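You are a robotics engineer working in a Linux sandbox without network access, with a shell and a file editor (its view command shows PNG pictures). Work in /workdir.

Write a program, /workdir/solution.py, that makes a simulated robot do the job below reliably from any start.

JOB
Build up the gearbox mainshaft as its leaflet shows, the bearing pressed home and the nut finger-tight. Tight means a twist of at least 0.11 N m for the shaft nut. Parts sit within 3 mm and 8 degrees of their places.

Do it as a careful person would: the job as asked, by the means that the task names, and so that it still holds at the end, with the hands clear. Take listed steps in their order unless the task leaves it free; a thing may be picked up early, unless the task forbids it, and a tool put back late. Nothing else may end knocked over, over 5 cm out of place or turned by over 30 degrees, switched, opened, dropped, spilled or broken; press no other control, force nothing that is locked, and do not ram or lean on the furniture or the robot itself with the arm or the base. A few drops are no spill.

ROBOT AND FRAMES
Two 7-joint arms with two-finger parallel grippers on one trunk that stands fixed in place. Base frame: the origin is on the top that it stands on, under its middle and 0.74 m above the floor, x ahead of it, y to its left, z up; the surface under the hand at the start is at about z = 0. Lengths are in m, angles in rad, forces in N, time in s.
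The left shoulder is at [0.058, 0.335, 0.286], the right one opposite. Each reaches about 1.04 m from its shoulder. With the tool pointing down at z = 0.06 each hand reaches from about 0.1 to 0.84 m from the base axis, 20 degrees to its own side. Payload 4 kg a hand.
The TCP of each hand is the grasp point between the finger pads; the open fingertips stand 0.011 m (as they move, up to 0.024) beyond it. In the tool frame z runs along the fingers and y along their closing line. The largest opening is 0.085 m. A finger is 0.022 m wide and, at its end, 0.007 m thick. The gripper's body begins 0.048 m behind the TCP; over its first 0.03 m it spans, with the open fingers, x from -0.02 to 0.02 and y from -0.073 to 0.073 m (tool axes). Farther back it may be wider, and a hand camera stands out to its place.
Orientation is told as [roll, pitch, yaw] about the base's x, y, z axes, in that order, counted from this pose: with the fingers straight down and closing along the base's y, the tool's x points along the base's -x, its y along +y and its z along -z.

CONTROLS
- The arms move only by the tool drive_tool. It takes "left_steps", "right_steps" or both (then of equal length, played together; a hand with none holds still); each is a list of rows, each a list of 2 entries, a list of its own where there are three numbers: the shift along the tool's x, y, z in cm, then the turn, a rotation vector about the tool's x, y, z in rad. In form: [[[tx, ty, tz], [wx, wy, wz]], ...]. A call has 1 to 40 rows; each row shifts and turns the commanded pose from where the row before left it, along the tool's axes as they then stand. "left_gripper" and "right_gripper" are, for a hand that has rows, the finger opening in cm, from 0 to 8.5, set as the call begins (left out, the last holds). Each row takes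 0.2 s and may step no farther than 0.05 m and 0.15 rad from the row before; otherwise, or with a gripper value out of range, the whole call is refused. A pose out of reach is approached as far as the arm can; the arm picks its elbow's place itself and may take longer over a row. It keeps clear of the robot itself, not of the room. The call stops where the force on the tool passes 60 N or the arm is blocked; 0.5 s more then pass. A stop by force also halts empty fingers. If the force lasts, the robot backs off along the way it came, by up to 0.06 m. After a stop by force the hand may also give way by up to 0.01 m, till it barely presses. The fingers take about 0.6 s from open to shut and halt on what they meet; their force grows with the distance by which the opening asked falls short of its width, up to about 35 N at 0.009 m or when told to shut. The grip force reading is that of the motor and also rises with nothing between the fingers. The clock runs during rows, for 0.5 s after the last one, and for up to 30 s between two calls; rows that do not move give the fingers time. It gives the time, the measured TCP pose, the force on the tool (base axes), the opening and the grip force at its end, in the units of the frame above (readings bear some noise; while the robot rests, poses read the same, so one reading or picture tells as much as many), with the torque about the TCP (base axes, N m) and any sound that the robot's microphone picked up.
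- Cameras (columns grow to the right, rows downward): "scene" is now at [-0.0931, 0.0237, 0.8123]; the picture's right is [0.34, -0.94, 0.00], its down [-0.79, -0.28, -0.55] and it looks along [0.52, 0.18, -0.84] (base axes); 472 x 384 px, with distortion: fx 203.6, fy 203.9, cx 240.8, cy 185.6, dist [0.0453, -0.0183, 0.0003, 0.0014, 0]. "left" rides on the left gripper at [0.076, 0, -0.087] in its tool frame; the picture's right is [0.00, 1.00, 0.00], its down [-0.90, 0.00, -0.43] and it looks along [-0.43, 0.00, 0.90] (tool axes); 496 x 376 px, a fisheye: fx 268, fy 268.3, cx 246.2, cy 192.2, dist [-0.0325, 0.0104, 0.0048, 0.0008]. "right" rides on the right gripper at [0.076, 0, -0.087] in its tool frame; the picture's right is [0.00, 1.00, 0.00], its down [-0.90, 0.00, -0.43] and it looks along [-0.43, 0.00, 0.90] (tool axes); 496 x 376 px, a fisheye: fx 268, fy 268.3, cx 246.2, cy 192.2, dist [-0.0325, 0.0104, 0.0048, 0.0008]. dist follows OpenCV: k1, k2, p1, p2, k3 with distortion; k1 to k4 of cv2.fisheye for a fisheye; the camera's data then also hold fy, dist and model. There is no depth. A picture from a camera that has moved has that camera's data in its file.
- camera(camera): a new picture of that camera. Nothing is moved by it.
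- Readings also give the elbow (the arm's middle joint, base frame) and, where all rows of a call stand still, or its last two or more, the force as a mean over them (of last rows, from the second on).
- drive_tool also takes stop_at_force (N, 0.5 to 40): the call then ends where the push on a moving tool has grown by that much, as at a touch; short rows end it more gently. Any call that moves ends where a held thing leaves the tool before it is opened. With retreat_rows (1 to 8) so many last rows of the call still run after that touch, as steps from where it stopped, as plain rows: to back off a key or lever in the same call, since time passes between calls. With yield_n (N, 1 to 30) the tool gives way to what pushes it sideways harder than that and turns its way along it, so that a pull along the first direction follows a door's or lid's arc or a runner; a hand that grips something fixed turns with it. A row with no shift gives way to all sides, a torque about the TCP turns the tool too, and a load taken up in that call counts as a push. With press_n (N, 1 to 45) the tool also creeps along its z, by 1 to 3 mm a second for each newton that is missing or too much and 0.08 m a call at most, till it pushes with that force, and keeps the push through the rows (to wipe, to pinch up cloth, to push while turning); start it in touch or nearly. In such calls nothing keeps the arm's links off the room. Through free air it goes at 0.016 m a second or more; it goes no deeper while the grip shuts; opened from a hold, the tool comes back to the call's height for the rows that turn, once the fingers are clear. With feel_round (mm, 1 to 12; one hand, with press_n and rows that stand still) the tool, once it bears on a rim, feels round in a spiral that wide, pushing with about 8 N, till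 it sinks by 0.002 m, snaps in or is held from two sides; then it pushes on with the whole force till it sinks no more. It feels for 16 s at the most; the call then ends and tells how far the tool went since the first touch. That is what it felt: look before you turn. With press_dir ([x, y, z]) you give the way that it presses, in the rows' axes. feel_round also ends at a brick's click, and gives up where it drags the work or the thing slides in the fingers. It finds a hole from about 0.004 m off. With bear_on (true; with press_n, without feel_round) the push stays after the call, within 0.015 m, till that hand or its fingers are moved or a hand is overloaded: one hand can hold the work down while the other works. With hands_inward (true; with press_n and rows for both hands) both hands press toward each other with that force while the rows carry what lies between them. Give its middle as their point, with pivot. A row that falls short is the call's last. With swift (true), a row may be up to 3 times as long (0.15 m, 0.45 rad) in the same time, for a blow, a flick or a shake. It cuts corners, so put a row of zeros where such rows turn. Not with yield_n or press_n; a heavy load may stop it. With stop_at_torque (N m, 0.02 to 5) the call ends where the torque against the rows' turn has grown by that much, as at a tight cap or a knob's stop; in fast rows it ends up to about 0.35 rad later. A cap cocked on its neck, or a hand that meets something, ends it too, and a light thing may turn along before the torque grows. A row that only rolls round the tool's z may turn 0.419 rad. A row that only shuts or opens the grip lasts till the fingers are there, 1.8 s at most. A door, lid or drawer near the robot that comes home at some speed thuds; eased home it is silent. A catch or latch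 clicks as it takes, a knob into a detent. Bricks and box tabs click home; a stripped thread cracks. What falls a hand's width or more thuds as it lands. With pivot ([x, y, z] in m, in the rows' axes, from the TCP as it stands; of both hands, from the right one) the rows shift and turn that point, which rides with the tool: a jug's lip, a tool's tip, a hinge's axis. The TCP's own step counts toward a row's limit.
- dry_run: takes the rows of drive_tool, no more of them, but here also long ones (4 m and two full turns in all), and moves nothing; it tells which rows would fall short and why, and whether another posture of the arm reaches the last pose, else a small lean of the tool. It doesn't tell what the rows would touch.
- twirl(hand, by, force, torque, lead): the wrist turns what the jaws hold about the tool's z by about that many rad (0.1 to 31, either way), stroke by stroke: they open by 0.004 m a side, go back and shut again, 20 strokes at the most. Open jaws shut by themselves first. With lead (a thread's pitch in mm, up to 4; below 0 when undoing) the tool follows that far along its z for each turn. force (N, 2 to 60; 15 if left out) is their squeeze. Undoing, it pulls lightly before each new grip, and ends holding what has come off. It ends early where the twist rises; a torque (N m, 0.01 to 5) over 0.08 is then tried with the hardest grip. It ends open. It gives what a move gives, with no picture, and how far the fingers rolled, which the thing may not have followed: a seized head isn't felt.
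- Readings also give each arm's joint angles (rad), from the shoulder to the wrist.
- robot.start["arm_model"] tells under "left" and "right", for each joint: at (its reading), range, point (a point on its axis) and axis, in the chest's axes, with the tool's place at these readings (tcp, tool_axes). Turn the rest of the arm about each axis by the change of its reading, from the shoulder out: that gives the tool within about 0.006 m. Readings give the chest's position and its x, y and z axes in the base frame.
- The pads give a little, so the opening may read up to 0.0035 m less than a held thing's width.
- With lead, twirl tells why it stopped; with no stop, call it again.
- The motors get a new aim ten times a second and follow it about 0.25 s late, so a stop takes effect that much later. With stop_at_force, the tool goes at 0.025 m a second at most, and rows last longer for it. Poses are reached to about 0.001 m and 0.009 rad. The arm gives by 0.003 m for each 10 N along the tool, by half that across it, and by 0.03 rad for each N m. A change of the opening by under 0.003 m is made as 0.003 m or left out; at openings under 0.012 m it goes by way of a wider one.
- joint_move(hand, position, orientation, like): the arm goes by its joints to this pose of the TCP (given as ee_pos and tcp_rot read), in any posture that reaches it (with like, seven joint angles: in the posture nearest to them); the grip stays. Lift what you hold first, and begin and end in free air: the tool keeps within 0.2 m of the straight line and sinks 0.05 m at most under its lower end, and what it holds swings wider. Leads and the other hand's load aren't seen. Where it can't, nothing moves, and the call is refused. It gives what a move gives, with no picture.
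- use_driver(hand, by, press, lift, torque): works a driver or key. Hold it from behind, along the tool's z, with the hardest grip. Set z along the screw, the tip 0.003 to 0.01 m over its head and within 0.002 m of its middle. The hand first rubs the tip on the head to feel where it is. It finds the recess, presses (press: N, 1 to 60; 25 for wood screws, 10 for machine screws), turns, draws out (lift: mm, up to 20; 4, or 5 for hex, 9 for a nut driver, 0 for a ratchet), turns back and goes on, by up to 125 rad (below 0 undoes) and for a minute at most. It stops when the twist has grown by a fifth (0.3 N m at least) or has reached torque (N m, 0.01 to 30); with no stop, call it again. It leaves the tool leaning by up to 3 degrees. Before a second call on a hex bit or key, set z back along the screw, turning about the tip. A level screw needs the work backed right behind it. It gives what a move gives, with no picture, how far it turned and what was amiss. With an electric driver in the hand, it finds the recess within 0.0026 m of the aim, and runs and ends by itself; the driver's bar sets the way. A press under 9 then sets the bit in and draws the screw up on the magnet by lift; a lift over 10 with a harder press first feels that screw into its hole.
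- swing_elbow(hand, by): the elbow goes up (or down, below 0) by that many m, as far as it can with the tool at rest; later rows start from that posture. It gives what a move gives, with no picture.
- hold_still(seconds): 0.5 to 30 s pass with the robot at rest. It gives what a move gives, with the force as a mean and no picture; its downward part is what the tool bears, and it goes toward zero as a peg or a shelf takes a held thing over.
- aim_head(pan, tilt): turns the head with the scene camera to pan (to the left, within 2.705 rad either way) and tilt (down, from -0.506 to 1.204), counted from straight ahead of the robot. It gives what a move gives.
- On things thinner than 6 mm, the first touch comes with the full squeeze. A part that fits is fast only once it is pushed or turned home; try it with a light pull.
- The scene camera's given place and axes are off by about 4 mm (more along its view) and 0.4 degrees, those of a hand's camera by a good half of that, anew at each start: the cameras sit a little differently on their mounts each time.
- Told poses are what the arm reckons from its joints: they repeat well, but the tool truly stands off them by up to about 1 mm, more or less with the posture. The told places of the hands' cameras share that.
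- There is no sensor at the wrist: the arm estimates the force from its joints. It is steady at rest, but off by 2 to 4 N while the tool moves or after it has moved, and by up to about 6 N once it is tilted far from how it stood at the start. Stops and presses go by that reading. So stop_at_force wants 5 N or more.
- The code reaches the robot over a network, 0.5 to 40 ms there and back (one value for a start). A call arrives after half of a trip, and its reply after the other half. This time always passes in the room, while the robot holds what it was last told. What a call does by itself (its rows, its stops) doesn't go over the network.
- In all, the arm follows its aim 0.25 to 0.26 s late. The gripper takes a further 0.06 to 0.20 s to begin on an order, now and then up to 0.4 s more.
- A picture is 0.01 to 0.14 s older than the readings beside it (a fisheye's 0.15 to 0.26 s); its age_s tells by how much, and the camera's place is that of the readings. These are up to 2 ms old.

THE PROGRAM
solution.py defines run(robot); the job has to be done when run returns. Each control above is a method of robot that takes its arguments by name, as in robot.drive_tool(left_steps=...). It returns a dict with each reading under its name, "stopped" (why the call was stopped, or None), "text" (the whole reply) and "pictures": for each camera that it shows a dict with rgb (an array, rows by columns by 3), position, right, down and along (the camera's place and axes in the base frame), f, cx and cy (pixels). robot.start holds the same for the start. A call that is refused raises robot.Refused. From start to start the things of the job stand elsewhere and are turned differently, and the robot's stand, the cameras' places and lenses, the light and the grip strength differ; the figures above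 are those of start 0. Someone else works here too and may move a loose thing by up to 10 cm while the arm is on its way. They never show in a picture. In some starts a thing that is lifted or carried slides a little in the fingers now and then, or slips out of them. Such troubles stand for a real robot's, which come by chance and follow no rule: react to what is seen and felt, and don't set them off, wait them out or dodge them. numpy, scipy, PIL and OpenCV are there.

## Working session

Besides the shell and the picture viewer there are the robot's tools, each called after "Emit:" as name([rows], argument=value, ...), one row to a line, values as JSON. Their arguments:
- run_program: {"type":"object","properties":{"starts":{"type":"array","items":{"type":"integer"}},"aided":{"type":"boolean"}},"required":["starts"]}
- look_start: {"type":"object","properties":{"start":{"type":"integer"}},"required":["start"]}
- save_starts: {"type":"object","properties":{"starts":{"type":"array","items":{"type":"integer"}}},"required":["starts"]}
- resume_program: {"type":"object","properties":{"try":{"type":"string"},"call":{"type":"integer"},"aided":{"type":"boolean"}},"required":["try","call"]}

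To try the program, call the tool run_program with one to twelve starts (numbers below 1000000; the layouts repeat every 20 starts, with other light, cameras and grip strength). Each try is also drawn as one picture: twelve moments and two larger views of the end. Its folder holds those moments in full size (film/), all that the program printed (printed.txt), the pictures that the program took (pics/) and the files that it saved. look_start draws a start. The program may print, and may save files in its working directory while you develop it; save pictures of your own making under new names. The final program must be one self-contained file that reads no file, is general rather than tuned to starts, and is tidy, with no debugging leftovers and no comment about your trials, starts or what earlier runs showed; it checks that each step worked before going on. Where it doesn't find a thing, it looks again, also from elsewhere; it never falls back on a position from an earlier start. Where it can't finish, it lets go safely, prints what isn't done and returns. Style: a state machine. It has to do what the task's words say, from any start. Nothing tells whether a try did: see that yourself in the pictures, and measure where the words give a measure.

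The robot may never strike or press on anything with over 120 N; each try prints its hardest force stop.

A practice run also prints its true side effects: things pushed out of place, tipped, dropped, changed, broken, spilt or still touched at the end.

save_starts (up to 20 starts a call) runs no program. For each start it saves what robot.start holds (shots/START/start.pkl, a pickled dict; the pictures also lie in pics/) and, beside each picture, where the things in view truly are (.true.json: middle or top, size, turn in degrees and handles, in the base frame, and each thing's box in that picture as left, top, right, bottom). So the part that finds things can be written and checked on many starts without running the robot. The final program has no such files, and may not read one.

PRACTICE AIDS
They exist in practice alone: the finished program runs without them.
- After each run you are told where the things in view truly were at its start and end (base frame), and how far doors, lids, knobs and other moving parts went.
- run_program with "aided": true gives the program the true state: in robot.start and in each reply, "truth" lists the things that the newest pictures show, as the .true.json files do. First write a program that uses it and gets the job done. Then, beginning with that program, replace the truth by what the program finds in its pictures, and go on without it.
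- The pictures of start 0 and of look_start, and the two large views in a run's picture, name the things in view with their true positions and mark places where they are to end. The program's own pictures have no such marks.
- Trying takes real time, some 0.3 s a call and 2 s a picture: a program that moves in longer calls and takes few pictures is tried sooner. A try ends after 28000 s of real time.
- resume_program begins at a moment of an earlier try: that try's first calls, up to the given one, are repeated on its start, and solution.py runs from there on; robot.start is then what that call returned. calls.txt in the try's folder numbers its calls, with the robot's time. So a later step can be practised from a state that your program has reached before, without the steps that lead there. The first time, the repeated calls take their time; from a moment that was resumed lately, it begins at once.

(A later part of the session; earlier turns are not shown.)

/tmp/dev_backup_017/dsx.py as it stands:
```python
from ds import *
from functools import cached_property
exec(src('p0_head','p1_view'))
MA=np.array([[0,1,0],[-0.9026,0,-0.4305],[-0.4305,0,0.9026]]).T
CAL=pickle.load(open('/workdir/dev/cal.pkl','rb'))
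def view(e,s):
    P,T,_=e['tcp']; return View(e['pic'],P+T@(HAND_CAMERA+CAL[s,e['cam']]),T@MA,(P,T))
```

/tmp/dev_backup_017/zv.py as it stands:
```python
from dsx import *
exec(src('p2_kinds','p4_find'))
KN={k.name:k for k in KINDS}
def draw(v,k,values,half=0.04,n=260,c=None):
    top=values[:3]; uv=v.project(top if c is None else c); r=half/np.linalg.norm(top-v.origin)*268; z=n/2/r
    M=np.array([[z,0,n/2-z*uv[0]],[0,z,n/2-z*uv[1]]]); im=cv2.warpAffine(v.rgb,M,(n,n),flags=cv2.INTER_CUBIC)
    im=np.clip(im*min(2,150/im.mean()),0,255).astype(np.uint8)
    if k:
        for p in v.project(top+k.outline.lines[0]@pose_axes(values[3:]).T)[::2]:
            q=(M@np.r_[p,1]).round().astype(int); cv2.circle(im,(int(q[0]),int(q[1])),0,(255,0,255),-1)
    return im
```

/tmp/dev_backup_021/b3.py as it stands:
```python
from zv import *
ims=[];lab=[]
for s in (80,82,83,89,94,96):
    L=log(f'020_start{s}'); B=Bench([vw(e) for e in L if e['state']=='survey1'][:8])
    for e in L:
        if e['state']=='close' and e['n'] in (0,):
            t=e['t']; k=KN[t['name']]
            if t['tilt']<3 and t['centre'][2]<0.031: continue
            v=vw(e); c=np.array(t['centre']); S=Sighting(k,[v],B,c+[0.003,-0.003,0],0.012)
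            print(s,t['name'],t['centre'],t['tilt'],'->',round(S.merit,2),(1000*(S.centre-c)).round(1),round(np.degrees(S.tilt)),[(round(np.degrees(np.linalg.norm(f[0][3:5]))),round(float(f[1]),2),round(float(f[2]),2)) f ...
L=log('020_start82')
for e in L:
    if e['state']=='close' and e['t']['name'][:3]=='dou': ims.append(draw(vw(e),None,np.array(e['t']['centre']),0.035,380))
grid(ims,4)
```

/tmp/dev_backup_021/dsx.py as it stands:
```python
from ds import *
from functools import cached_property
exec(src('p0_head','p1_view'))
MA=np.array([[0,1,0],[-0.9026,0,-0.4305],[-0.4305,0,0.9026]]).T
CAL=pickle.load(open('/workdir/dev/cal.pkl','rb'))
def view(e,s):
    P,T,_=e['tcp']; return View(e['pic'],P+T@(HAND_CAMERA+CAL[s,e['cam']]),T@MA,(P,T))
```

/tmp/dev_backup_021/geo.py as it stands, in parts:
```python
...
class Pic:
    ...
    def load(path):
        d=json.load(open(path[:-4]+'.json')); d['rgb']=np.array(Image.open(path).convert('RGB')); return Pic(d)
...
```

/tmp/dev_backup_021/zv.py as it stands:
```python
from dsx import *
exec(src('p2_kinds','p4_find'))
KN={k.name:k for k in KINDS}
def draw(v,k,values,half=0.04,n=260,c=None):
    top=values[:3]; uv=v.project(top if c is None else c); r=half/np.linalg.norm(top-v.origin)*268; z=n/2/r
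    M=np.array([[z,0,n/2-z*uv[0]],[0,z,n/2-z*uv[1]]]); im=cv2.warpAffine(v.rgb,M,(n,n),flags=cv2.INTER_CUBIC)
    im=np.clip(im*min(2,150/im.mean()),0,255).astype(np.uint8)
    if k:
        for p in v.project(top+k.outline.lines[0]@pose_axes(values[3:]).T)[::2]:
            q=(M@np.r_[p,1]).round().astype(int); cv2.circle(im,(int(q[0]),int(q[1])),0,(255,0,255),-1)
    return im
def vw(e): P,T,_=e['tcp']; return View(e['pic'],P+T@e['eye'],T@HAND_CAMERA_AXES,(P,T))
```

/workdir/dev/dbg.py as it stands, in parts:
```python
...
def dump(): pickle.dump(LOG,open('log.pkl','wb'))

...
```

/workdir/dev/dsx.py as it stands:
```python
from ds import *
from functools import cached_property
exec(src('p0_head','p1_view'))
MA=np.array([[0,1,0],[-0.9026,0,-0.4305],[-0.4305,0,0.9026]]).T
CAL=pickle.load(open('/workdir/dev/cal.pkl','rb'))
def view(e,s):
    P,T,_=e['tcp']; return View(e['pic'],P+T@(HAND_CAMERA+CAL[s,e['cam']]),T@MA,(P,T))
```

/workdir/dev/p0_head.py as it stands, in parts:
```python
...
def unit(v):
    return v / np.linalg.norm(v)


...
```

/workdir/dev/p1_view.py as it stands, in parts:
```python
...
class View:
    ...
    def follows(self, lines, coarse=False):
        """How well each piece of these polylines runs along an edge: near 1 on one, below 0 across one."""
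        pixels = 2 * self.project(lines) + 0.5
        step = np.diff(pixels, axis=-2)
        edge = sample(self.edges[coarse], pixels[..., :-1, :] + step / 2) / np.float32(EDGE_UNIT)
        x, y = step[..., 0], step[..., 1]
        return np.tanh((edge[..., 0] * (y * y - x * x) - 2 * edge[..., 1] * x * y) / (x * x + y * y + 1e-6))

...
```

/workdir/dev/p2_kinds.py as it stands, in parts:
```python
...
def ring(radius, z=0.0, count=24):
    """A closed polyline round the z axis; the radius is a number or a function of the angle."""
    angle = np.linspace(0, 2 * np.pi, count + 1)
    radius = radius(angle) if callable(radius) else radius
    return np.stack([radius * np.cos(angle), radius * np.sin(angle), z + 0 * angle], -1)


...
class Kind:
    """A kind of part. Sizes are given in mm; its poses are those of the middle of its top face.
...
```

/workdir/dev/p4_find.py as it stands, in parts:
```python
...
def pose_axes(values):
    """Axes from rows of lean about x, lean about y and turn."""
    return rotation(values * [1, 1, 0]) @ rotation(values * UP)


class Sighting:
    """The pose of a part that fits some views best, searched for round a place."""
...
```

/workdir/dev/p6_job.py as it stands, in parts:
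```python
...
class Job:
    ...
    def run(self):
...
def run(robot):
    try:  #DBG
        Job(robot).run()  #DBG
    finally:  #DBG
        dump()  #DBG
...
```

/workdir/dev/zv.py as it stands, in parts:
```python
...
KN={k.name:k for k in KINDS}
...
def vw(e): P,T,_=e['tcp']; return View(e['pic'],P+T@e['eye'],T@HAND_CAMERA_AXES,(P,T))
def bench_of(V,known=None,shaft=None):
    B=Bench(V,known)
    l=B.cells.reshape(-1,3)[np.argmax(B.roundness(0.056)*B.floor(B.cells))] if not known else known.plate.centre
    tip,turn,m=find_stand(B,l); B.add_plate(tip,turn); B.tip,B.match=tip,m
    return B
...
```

View /workdir/pics/m.png

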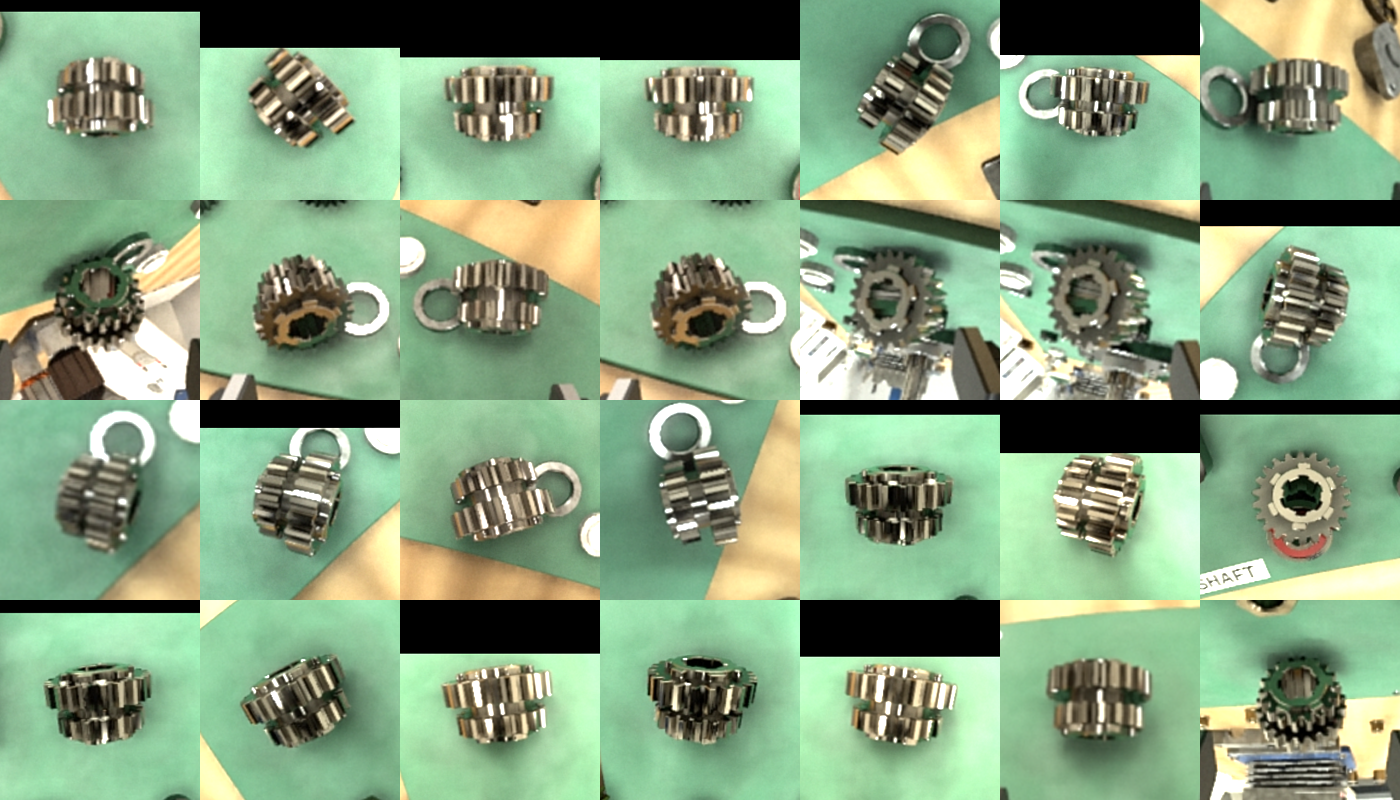

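```bash
cd /workdir/dev; cat b3.py; cat > q2.py <<'EOF'
# collects inspect views (with their bench) of lying parts and of wrong candidates
from zv import *
import sys
cases=[]
for d in sorted(os.path.basename(p[:-8]) for p in glob.glob('/workdir/runs/02[458]_*/log.pkl')):
    L=log(d); B=None; run=[]; last=None
    want=[]
    for i,e in enumerate(L):
        if e['state']=='survey':
            run.append(i)
            if len(run)==8: last=run; run=[]
        if e['state']=='inspect' and 'sight' in e:
            name,vals,m=e['sight']; k=KN[name]
            if not k.radius<1.4*k.height: continue
            c=vals[:3]-k.height/2*pose_axes(vals[3:])[:,2]
            T=[t for t in e['truth'] or [] if t['name']==name]
            t=min(T,key=lambda t:np.linalg.norm(t['centre']-c)) if T else None
            near=t is not None and np.linalg.norm(t['centre']-c)<0.03
            if near and 65<t['tilt']<120: want.append((i,tuple(last),name,np.array(t['centre']),t['tilt'],m))
            elif not near: want.append((i,tuple(last),name,c,None,m))
    cache={}; first=None
    for i,last,name,c,tilt,m in want:
        if last not in cache:
            B=bench_of([vw(L[j]) for j in last]); B.views=[]; B.cells=B.cells.astype(np.float32); B.clutter=B.heights=B.surveyed=None; B.novelty=B.novelty.astype(np.float16); B.floors=B.floors.astype(np.float16); cache[last]=B
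        e=dict(L[i]); cases.append((d,i,e,cache[last],name,c,tilt,m))
    print(d,len(want),flush=True)
pickle.dump(cases,open('/tmp/lying.pkl','wb'))
EOF
export OMP_NUM_THREADS=1 OPENBLAS_NUM_THREADS=1; time python q2.py; ls -la /tmp/lying.pkl
```

```text
from zv import *
import time
from multiprocessing import Pool
cv2.setNumThreads(1)
def job(s):
    out=[]
    L=log(f'020_start{s}'); B0=bench_of([vw(e) for e in L if e['state']=='survey0'][:8]); B=bench_of([vw(e) for e in L if e['state']=='survey1'][:8],B0)
    out.append(f'{s} stand {B0.match:.2f} {B.match:.2f} {(B.tip-B0.tip)*1000}')
    for e in L:
        if e['state']=='close' and e['n'] in (0,):
            t=e['t']; k=KN[t['name']]
            if t['tilt']<3 and t['centre'][2]<0.031: continue
            v=vw(e); c=np.array(t['centre']); S=Sighting(k,[v],B,c+[0.003,-0.003,0],0.012)
            t0=time.time(); P=[p for p in B.places(k,18) if np.linalg.norm((p-B.tip)[:2])>0.035 and B.views_of(p)]; C=[Sighting(k,B.views_of(p),B,p,0.008) for p in P]
            C=sorted(C,key=lambda q:-q.merit-0.4*q.novelty); r=[(i,round(float(q.merit),2),round(float(q.novelty),2),round(1000*np.linalg.norm(q.centre-c)),round(np.degrees(q.tilt))) for i,q in enumerate(C) if np.linalg.norm((q.centre-c)[:2])<0.02]
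            out.append(f"  {t['name'][-9:]} z{c[2]} t{t['tilt']} -> {S.merit:.2f} {(1000*(S.centre-c)).round(1)} t{np.degrees(S.tilt):.0f} | survey {r[:2]} {time.time()-t0:.0f}s")
    return '\n'.join(out)
with Pool(2) as P: print('\n'.join(P.map(job,(80,82,83,89,94,96))))
024_start141 1
024_start144 0
024_start152 0
024_start153 2
024_start155 3
024_start157 1
024_start158 3
025_start160 4
025_start162 0
025_start163 1
025_start165 3
025_start166 0
025_start167 3
025_start179 0
028_start180 24
028_start182 3
028_start184 2
028_start186 25
028_start187 12
028_start189 22
-rw-r--r-- 1 agent agent 326873639 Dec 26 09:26 /tmp/lying.pkl
real	4m38.232s
user	4m39.295s
sys	0m7.188s
```

```bash
cd /workdir/dev; cat > q3.py <<'EOF'
from zv import *
cases=pickle.load(open('/tmp/lying.pkl','rb'))
def comps(k,view,values,coarse):
    tops=values[None,:3]; axes=pose_axes(values[None,3:])
    axis, half_ring, scores = axes[:, None, :, 2], ring(1.0, count=20)[:11], []
    side = np.cross(axis, tops[:, None] - view.origin); side /= np.linalg.norm(side, axis=-1, keepdims=True)
    near_half = half_ring[:, :1] * side + half_ring[:, 1:2] * np.cross(axis, side)
    for radius, *depths in k.drums:
        arcs = tops[:, None] + radius * near_half - np.linspace(*depths, 6)[:, None, None, None] * axis
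        ax=np.moveaxis(arcs,0,2)
        f=view.follows(ax,coarse).mean(2)[0]
        scores += [view.follows(arcs[0], coarse).mean(),view.follows(arcs[-1], coarse).mean(),f[0],f[-1],f[1:-1].mean()]
    return np.array(scores)
np.set_printoptions(precision=2)
for d,i,e,B,name,c,tilt,m in cases:
    vals=e['sight'][1]; k=KN[name]
    if np.linalg.norm(vals[3:5])>1.2:
        v=vw(e); print(d[-3:],i,name[-6:],tilt,round(m,2),'view',round(abs(pose_axes(vals[3:])[:,2]@unit(v.origin-vals[:3])),2),comps(k,v,vals,False))
EOF
export OMP_NUM_THREADS=1 OPENBLAS_NUM_THREADS=1; time python q3.py
```

```text
153 42 e bush None -0.79 view 0.14 [0.07 0.07 0.11 0.07 0.01]
153 51 e bush None -0.04 view 0.01 [0.14 0.12 0.22 0.12 0.03]
158 31 g gear None -0.97 view 0.33 [-0.01  0.02  0.08  0.01 -0.02  0.08  0.04  0.42  0.06  0.06]
160 64 e bush 90 0.63 view 0.04 [0.69 0.69 0.78 0.86 0.22]
163 53 d gear None -0.92 view 0.05 [0.03 0.03 0.07 0.03 0.  ]
167 50 e bush 90 0.46 view 0.07 [0.67 0.68 0.82 0.83 0.26]
180 12 g gear None -1.03 view 0.34 [0.03 0.04 0.01 0.03 0.01 0.02 0.02 0.07 0.04 0.01]
180 90 g gear 105 0.0 view 0.28 [ 0.3   0.15  0.54  0.41  0.28 -0.08  0.17  0.59  0.69  0.4 ]
180 92 g gear 105 0.11 view 0.22 [0.47 0.12 0.52 0.25 0.25 0.2  0.46 0.75 0.71 0.42]
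180 94 g gear 105 -0.03 view 0.26 [0.15 0.09 0.2  0.24 0.13 0.19 0.26 0.73 0.67 0.5 ]
180 104 g gear 105 0.09 view 0.24 [0.16 0.22 0.2  0.28 0.23 0.21 0.16 0.59 0.59 0.47]
180 107 g gear None -0.83 view 0.28 [0.07 0.04 0.02 0.73 0.14 0.01 0.04 0.06 0.53 0.11]
180 117 g gear None -0.13 view 0.28 [ 0.33  0.25  0.07  0.08 -0.17 -0.02  0.01  0.33  0.45  0.16]
180 127 g gear None -0.12 view 0.28 [ 0.15  0.07  0.41  0.3   0.15  0.04  0.14  0.41 -0.01  0.13]
180 128 g gear None -0.52 view 0.3 [ 0.14  0.01  0.   -0.   -0.   -0.04 -0.01  0.08  0.01  0.04]
180 137 g gear None -0.03 view 0.34 [ 0.38  0.03  0.58  0.56  0.12 -0.06  0.28  0.64  0.08  0.03]
180 146 g gear None -0.12 view 0.39 [ 0.09  0.16  0.08  0.36 -0.02  0.2   0.13  0.25  0.76  0.13]
180 147 g gear None -0.08 view 0.25 [0.11 0.21 0.19 0.2  0.01 0.25 0.1  0.17 0.84 0.08]
180 148 g gear None -0.13 view 0.25 [ 0.09  0.11  0.18 -0.    0.01  0.21  0.23  0.25  0.83  0.03]
180 157 g gear None -0.11 view 0.32 [ 0.38  0.17  0.19  0.28  0.04  0.1   0.11  0.48 -0.01  0.14]
180 158 g gear None -0.13 view 0.28 [ 0.28  0.28  0.56  0.34  0.01  0.06  0.06  0.08  0.   -0.06]
180 159 g gear None -0.1 view 0.35 [0.1  0.22 0.16 0.34 0.11 0.27 0.14 0.53 0.03 0.15]
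180 169 g gear None -0.6 view 0.51 [-0.03  0.13  0.23  0.32  0.11  0.15  0.07  0.08  0.07  0.12]
180 178 g gear None -0.08 view 0.38 [0.34 0.21 0.04 0.52 0.01 0.08 0.21 0.71 0.14 0.13]
180 188 g gear None -0.05 view 0.43 [ 0.2   0.26  0.3   0.38 -0.06  0.18  0.12  0.09  0.13  0.2 ]
182 53 ft nut 90 0.43 view 0.05 [0.6  0.6  0.6  0.64 0.15]
182 55 ft nut 90 0.33 view 0.05 [0.45 0.45 0.6  0.45 0.09]
184 19 g gear None -0.62 view 0.36 [0.07 0.25 0.03 0.24 0.02 0.22 0.02 0.28 0.06 0.04]
184 110 sleeve 90 0.4 view 0.05 [0.42 0.43 0.8  0.77 0.24]
186 21 g gear 104 0.13 view 0.33 [0.27 0.18 0.57 0.73 0.28 0.19 0.28 0.68 0.55 0.55]
186 57 ft nut 90 0.42 view 0.05 [0.5  0.5  0.75 0.51 0.2 ]
186 59 ft nut 90 0.44 view 0.04 [0.57 0.56 0.68 0.57 0.22]
186 62 ft nut 90 0.43 view 0.04 [0.54 0.54 0.57 0.7  0.16]
186 64 ft nut 90 0.39 view 0.05 [0.47 0.47 0.64 0.67 0.23]
186 66 ft nut 90 0.38 view 0.03 [0.47 0.47 0.62 0.6  0.23]
186 69 ft nut 90 0.41 view 0.07 [0.5  0.5  0.59 0.58 0.2 ]
186 72 ft nut 90 0.4 view 0.06 [0.48 0.48 0.75 0.61 0.17]
186 76 ft nut 90 0.44 view 0.02 [0.52 0.52 0.53 0.73 0.17]
186 79 ft nut 90 0.48 view 0.05 [0.57 0.57 0.77 0.72 0.23]
186 91 ft nut 90 0.44 view 0.04 [0.49 0.49 0.57 0.77 0.12]
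186 96 ft nut None -0.12 view 0.37 [0.3  0.2  0.28 0.2  0.09]
186 130 ft nut None 0.1 view 0.05 [0.19 0.19 0.59 0.68 0.18]
186 141 ft nut None 0.09 view 0.04 [0.35 0.37 0.35 0.71 0.01]
187 21 g gear 104 0.24 view 0.33 [0.26 0.43 0.81 0.7  0.42 0.48 0.26 0.71 0.67 0.36]
187 31 g gear 105 0.09 view 0.37 [ 0.23  0.39  0.66  0.37  0.4   0.09 -0.06  0.8   0.08  0.4 ]
187 48 g gear 104 0.14 view 0.34 [0.24 0.28 0.5  0.85 0.37 0.29 0.36 0.64 0.57 0.42]
187 105 g gear 105 -0.38 view 0.42 [ 0.28  0.25  0.12  0.5  -0.04  0.03  0.03  0.16 -0.02 -0.01]
187 114 g gear 105 -0.02 view 0.35 [ 0.37  0.27  0.39  0.33 -0.    0.1   0.17  0.05  0.09 -0.02]
187 123 g gear 105 0.18 view 0.29 [0.24 0.15 0.42 0.76 0.25 0.27 0.38 0.72 0.66 0.46]
187 125 g gear 105 0.14 view 0.39 [0.14 0.4  0.27 0.01 0.18 0.29 0.06 0.49 0.61 0.29]
187 127 g gear None -0.07 view 0.34 [ 0.35  0.08  0.85  0.22  0.08  0.13  0.15  0.81 -0.08  0.07]
187 136 g gear 105 -0.02 view 0.37 [ 0.25  0.4   0.48  0.27 -0.05  0.18  0.12  0.01  0.12 -0.  ]
187 139 g gear 105 0.24 view 0.33 [0.34 0.33 0.39 0.66 0.29 0.15 0.15 0.84 0.66 0.46]
187 162 sleeve None 0.05 view 0.0 [0.25 0.25 0.25 0.45 0.04]
189 50 g gear 105 0.16 view 0.06 [ 0.24 -0.03  0.47  0.63  0.31  0.21  0.45  0.87  0.58  0.36]
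189 55 g gear 105 0.09 view 0.26 [0.28 0.16 0.71 0.57 0.24 0.14 0.32 0.67 0.84 0.38]
189 65 g gear 105 0.01 view 0.29 [ 0.25  0.36  0.18  0.39 -0.02  0.   -0.1   0.44  0.47  0.21]
189 67 g gear 105 0.06 view 0.36 [0.14 0.35 0.4  0.05 0.14 0.28 0.11 0.2  0.84 0.35]
189 69 g gear 105 -0.03 view 0.53 [ 0.07  0.07 -0.01  0.66  0.04  0.18  0.19  0.83  0.62  0.28]
189 79 g gear 105 -0.02 view 0.3 [ 0.1   0.43  0.16  0.22 -0.1   0.37  0.03  0.24  0.3   0.14]
189 81 g gear 105 0.01 view 0.26 [ 0.26  0.23 -0.03  0.24 -0.08  0.12  0.22  0.41  0.14  0.11]
189 84 g gear 105 0.04 view 0.37 [0.27 0.38 0.82 0.19 0.33 0.19 0.1  0.68 0.42 0.5 ]
189 95 g gear None -0.08 view 0.28 [0.14 0.18 0.22 0.53 0.1  0.21 0.08 0.24 0.52 0.06]
189 105 g gear None -0.12 view 0.32 [0.1  0.1  0.3  0.8  0.09 0.14 0.13 0.08 0.9  0.11]
189 106 g gear None -0.03 view 0.4 [ 0.29  0.2   0.53  0.63  0.1   0.03  0.14 -0.    0.77  0.09]
189 107 g gear None -0.05 view 0.41 [ 0.43  0.14  0.44  0.71  0.1  -0.11  0.18 -0.12  0.36  0.1 ]
189 116 g gear 105 0.05 view 0.37 [ 0.46  0.19  0.56  0.57 -0.03 -0.04  0.27  0.11  0.64  0.11]
189 117 g gear 105 0.01 view 0.39 [ 0.25  0.15  0.49  0.45  0.03  0.14  0.26  0.37 -0.01 -0.02]
189 118 g gear 105 0.08 view 0.36 [0.27 0.3  0.79 0.27 0.29 0.14 0.11 0.82 0.48 0.44]
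189 120 g gear 105 0.02 view 0.24 [ 0.46  0.04  0.75  0.63  0.24 -0.17  0.24  0.56  0.81  0.31]
189 122 g gear None -0.15 view 0.3 [-0.04  0.02  0.26  0.48  0.23  0.19  0.15  0.23  0.54  0.19]
189 131 g gear 105 0.0 view 0.08 [ 0.18 -0.    0.69  0.5   0.46 -0.09  0.11  0.72  0.21  0.32]
real	0m4.675s
user	0m4.224s
sys	0m0.518s
```

```bash
cd /workdir/dev; cat > q4.py <<'EOF'
from zv import *
import sys
from multiprocessing import Pool
cv2.setNumThreads(1)
cases=[c for c in pickle.load(open('/tmp/lying.pkl','rb')) if c[4].startswith('double') or c[4].startswith('small')]
def mk(ws):
  def match_lying(self, views, tops, axes, coarse):
    axis, half_ring, scores = axes[:, None, :, 2], ring(1.0, count=20)[:11], []
    for view in views:
        side = np.cross(axis, tops[:, None] - view.origin)
        side /= np.linalg.norm(side, axis=-1, keepdims=True)
        near_half = half_ring[:, :1] * side + half_ring[:, 1:2] * np.cross(axis, side)
        for radius, *depths in self.drums:
            arcs = tops[:, None] + radius * near_half - np.linspace(*depths, 6)[:, None, None, None] * axis
            ends=view.follows(arcs[[0,-1]], coarse).mean(2); st=view.follows(np.moveaxis(arcs,0,2),coarse).mean(2).T
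            scores.append([*ends,st[0],st[-1],st[1:-1].mean(0)])
    s=np.mean(np.reshape(scores,(len(views),len(self.drums),5,-1)),0)
    per=np.einsum('dcn,c->dn',s,ws)
    return (per.mean(0)+per.min(0))/2
  return match_lying
def job(a):
    ws,n=a; d,i,e,B,name,c,tilt,m=cases[n]; k=KN[name]
    Kind.match_lying=mk(np.array(ws))
    S=Sighting(k,[vw(e)],B,c+([0.003,-0.003,0] if tilt else 0),0.012)
    t=[t for t in e['truth'] if t['name']==name]
    return (d[-3:],i,tilt,round(float(m),2),round(float(S.merit),2),(1000*(S.centre-c)).round(1),round(np.degrees(S.tilt)),round(np.degrees(np.arctan2(S.axes[1,2],S.axes[0,2]))),t and t[0]['yaw'],S.values)
for ws in ([0.15,0.15,0.12,0.12,0.6],):
    with Pool(2) as P: R=P.map(job,[(ws,n) for n in range(len(cases))])
    for r in R:
        if r[2]: print(*r[:-1])
    print('neg',sorted(r[4] for r in R if not r[2] and r[6]>60)[::-1])
EOF
export OMP_NUM_THREADS=1 OPENBLAS_NUM_THREADS=1; time python q4.py
```

```text
180 90 105 0.0 0.21 [ 0.1  1.2 -0.2] 105 62 -166.0
180 92 105 0.11 0.17 [-0.1 -0.2 -2.2] 105 61 -166.0
180 94 105 -0.03 0.19 [ 1.8  0.7 -0.1] 105 57 -166.0
180 104 105 0.09 0.07 [ 0.2  0.9 -1.2] 104 60 -166.0
186 21 104 0.13 0.23 [-0.2  0.9 -0.4] 104 150 17.0
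187 21 104 0.24 0.34 [-1.3  0.8  2.1] 104 -179 104.0
187 31 105 0.09 0.14 [-1.1  0.1  0. ] 102 149 75.0
187 48 104 0.14 0.25 [-1.   0.8  0.4] 105 -177 99.0
187 105 105 -0.38 0.15 [-2.9 -1.1 -1.6] 103 -103 13.0
187 114 105 -0.02 0.22 [-1.5 -0.9 -1.9] 104 -97 13.0
187 123 105 0.18 0.2 [-1.1 -1.3 -0.1] 104 -97 13.0
187 125 105 0.14 0.12 [ 0.   1.  -0.2] 103 -97 13.0
187 136 105 -0.02 0.22 [-1.2 -1.1 -1.4] 104 -99 13.0
187 139 105 0.24 0.28 [-0.5 -1.1 -0.9] 103 -100 13.0
189 50 105 0.16 0.17 [1.1 0.8 1. ] 108 119 -107.0
189 52 105 -0.02 0.15 [0.3 0.8 0.7] 103 117 -107.0
189 55 105 0.09 0.18 [-0.2 -0.9 -0. ] 103 118 -107.0
189 65 105 0.01 0.15 [-0.3  0.8  0.4] 104 118 -107.0
189 67 105 0.06 0.13 [-0.7  0.9  0.8] 106 116 -107.0
189 69 105 -0.03 0.11 [-0.8  1.5  2.4] 106 121 -102.0
189 79 105 -0.02 0.17 [-0.1  0.6 -0.8] 104 121 -102.0
189 81 105 0.01 0.18 [-0.6  1.2  2. ] 104 122 -102.0
189 84 105 0.04 0.17 [-0.9  1.2  1. ] 104 121 -102.0
189 116 105 0.05 0.1 [-0.2  0.   0.5] 104 120 -102.0
189 117 105 0.01 0.04 [-2.4  0.  -1.4] 104 122 -102.0
189 118 105 0.08 0.17 [-0.8  0.8  0.8] 104 121 -102.0
189 120 105 0.02 0.18 [-1.7  0.7  0.8] 104 120 -102.0
189 131 105 0.0 0.17 [0.6 1.8 1. ] 105 122 -102.0
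neg [-0.01, -0.09, -0.09, -0.1, -0.1, -0.1, -0.11, -0.12, -0.14, -0.15, -0.16, -0.16, -0.17, -0.17, -0.18, -0.2, -0.32, -0.45, -0.57, -0.78, -0.93, -1.0]
real	0m42.101s
user	1m5.081s
sys	0m1.906s
```

```bash
cd /workdir/dev; grep -n -A12 'hold \[ 1.9 -0.  24.2\]' ../runs/028_start182/debug.txt | cut -c1-250; grep -B3 -A14 'THROWN.* 90)' ../runs/028_start184/debug.txt | cut -c1-200; grep -v SLID ../runs/028_start187/debug.txt | cut -c1-170 | grep -A75 'THROWN.* 167)'
```

```text
115:     closed 0.023 off [ 0.4 -0.6  3. ] hold [ 1.9 -0.  24.2] -0.999
116-[12 shaft nut] set_down t=396 real=329 pic=58 mem=412
117-     set down [0.308 0.206 0.012]
118-     SLID [ 7.7  0.8 27.8 56.7] -> [  7.5   0.2  28.  -54.4] at [0.292 0.197 0.077] gap 0.022
119-[12 shaft nut] inspect t=409 real=337 pic=58 mem=413
120-     grasp left [0.308 0.206 0.04 ] heading -2.09 tilt 0.0 lean 0.0 cost 2.3
121-     from [0.346 0.272 0.076] cost 0.023 effort 0.784
122-     look merit 0.55 [0.308 0.207 0.017] tilt 0 err [ 0.1 -0.  -1. ] true tilt 0
123-[12 shaft nut] approach t=414 real=341 pic=59 mem=413
124-     grasp left [0.308 0.207 0.039] heading -2.45 tilt 0.0 lean 0.0 cost 2.3
125-     hover merit 0.65 [0.308 0.207 0.017] tilt 0 err [ 0.   0.  -1.1] true tilt 0
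126-     grasp left [0.308 0.207 0.039] heading -2.43 tilt 0.0 lean 0.0 cost 2.3
127-[12 shaft nut] take t=416 real=344 pic=60 mem=413
     closed 0.023 off [0.32  0.533 0.644] hold [-0.6  0.  15.7] -0.003
[11 seal sleeve] aim t=703 real=582 pic=101 mem=418
     SLID [-0.3  0.4 21.  -0.3] -> [86.3  1.  50.  21.9] at [0.19  0.186 0.123] gap 0.085
     THROWN ([0.189, 0.2, 0.024], 90)
[11 seal sleeve] survey t=712 real=589 pic=102 mem=418
     ! [0.487 0.58  0.362]  ['left hand out of reach, approached as far as the arm can: row 18 (row 18: joint 1 at its end (1 is at the shoulder); short by 0.033 m and 0.052 rad)']
     ! [0.486 0.582 0.362]  ['left hand out of reach, approached as far as the arm can: row 2 (row 2: joint 1 at its end (1 is at the shoulder); short by 0.034 m and 0.052 rad)']
     ! [0.486 0.583 0.363]  ['left hand out of reach, approached as far as the arm can: row 2 (row 2: joint 1 at its end (1 is at the shoulder); short by 0.036 m and 0.052 rad)']
     unwind left [0.486 0.583 0.363] [-3.067, -0.745, -1.571, 1.197, -0.883, 1.803, 0.431]
     unwound [0.261 0.858 0.38 ] [-1.171, 0.663, 0.11, 0.677, -0.07, 1.806, 0.04] None
     stand [0.265 0.3   0.196] 0.007 0.55 [0.255 0.302 0.   ] [0.14 0.27]
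[11 seal sleeve] choose t=750 real=614 pic=110 mem=418
     candidates [(0.34, 1.0), 0.28, (-0.03, 0.5), (-0.03, 0.5), 0.11]
[11 seal sleeve] inspect t=750 real=624 pic=110 mem=418
     grasp left [0.187 0.184 0.039] heading -1.64 tilt 1.0 lean 0.57 cost 7.1
     from [0.169 0.124 0.106] cost 0.0 effort 1.719
     look merit 0.4 [0.189 0.201 0.023] tilt 93 err [-0.1  0.7 -0.9] true tilt 90
[11 seal sleeve] approach t=768 real=632 pic=111 mem=418
     THROWN ([0.296, 0.394, 0.02], 167)
[4 double sliding gear] survey t=734 real=612 pic=95 mem=415
     stand [0.314 0.051 0.196] -0.003 0.588 [0.304 0.05  0.   ] [0.141 0.27 ]
[4 double sliding gear] choose t=761 real=634 pic=103 mem=415
     candidates [(0.21, 1.0), (-0.15, 1.0), (-0.18, 1.0), (-0.25, 1.0), 0.09]
[4 double sliding gear] inspect t=761 real=648 pic=103 mem=415
     grasp left [0.298 0.391 0.049] heading -1.23 tilt -0.8 lean 0.56 cost 6.1
     from [0.326 0.353 0.135] cost 0.1 effort 1.72
     look merit 0.37 [0.295 0.395 0.019] tilt 9 err [-0.8  0.8 -0.7] true tilt 167
[4 double sliding gear] approach t=782 real=656 pic=104 mem=415
     grasp left [0.297 0.393 0.047] heading 1.8 tilt 0.6 lean 0.46 cost 4.9
     hover merit 0.46 [0.295 0.394 0.019] tilt 11 err [-1.   0.1 -0.8] true tilt 167
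     grasp left [0.297 0.394 0.047] heading 1.79 tilt 0.6 lean 0.41 cost 4.8
[4 double sliding gear] take t=785 real=659 pic=105 mem=415
     closed 0.048 off [ 0.762 -0.764  0.16 ] hold [-0.1 -0.  12.7] 0.594
[4 double sliding gear] set_down t=795 real=663 pic=105 mem=415
     set down [0.26  0.235 0.012]
[4 double sliding gear] inspect t=806 real=671 pic=105 mem=415
     grasp left [0.263 0.241 0.057] heading 1.05 tilt -0.6 lean 0.6 cost 5.5
     from [0.222 0.17  0.099] cost 0.0 effort 0.951
     look merit -0.38 [0.249 0.237 0.035] tilt 105 err [16.7 -8.  -0.7] true tilt 105
     SETBACK has been moved
[4 double sliding gear] survey t=810 real=675 pic=106 mem=415
     unwind left [0.28  0.651 0.382] [1.258, -0.726, 1.311, 1.445, 0.733, 1.841, -0.764]
     unwound [0.28  0.652 0.38 ] [-1.115, 0.19, -0.18, 1.415, 0.038, 1.541, -0.031] None
     stand [0.314 0.051 0.196] -0.003 0.66 [0.304 0.051 0.   ] [0.14 0.27]
[4 double sliding gear] choose t=846 real=696 pic=114 mem=433
     candidates [(0.11, 1.0), (0.06, 1.0), (-0.14, 1.0), (-0.11, 0.5), (-0.12, 0.5)]
[4 double sliding gear] inspect t=846 real=706 pic=114 mem=433
     grasp right [0.228 0.217 0.044] heading 1.49 tilt -1.0 lean 0.82 cost 7.3
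     from [0.229 0.152 0.085] cost 0.0 effort 1.011
     look merit -0.02 [0.231 0.241 0.036] tilt 104 err [-1.3 -3.6 -0.4] true tilt 105
     SETBACK something else lies there
[4 double sliding gear] choose t=864 real=714 pic=115 mem=433
[4 double sliding gear] inspect t=864 real=714 pic=115 mem=433
     none playable 0
     SETBACK out of reach
[4 double sliding gear] choose t=864 real=714 pic=115 mem=433
[4 double sliding gear] inspect t=864 real=714 pic=115 mem=433
     none playable 0
     SETBACK out of reach
[4 double sliding gear] survey t=864 real=714 pic=115 mem=433
     stand [0.315 0.05  0.196] -0.008 0.59 [0.304 0.05  0.   ] [0.141 0.269]
[4 double sliding gear] choose t=893 real=734 pic=123 mem=433
     candidates [(0.18, 1.0), (-0.09, 1.0), (-0.11, 0.5), 0.08, (-0.15, 0.5)]
[4 double sliding gear] inspect t=893 real=746 pic=123 mem=433
     grasp right [0.226 0.218 0.042] heading 1.42 tilt -1.0 lean 0.81 cost 7.2
     from [0.208 0.156 0.082] cost 0.0 effort 1.01
     look merit 0.18 [0.231 0.245 0.035] tilt 107 err [-0.8  0.5 -0.7] true tilt 105
[4 double sliding gear] approach t=918 real=756 pic=124 mem=433
     grasp right [0.228 0.217 0.042] heading 1.45 tilt -1.0 lean 0.87 cost 7.6
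     hover merit -0.03 [0.232 0.248 0.034] tilt 104 err [-0.3  2.7 -1.8] true tilt 105
     none playable 0
     SETBACK out of this hand's reach
[4 double sliding gear] inspect t=922 real=759 pic=125 mem=433
     grasp left [0.253 0.267 0.043] heading 0.74 tilt 1.0 lean 0.82 cost 7.2
     from [0.244 0.183 0.083] cost 0.0 effort 1.092
     look merit 0.14 [0.23  0.245 0.035] tilt 99 err [-2.  -0.1 -1.3] true tilt 105
[4 double sliding gear] approach t=934 real=766 pic=126 mem=433
     grasp left [0.224 0.218 0.045] heading -1.78 tilt 1.0 lean 0.73 cost 7.1
     hover merit -0.05 [0.229 0.243 0.035] tilt 105 err [-2.5 -1.8 -0.9] true tilt 105
     SETBACK is not as it was seen
[4 double sliding gear] choose t=943 real=770 pic=127 mem=433
[4 double sliding gear] inspect t=943 real=770 pic=127 mem=433
     none playable 0
     SETBACK out of reach
[4 double sliding gear] choose t=943 real=770 pic=127 mem=433
[4 double sliding gear] inspect t=943 real=770 pic=127 mem=433
     grasp left [0.359 0.029 0.076] heading -0.34 tilt 0.8 lean 0.47 cost 7.1
     from [ 0.341 -0.043  0.127] cost 0.04 effort 1.17
     look merit -0.07 [0.351 0.021 0.052] tilt 104 err [ 119.2 -223.7   16.3] true tilt 105
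     SETBACK something else lies there
[4 double sliding gear] survey t=951 real=776 pic=128 mem=433
     stand [0.315 0.053 0.196] 0.0 0.6 [0.304 0.051 0.   ] [0.141 0.27 ]
[4 double sliding gear] choose t=983 real=796 pic=136 mem=433
     candidates [(0.12, 1.0), (-0.13, 1.0), (-0.14, 0.5), (-0.16, 0.5), 0.02]
```

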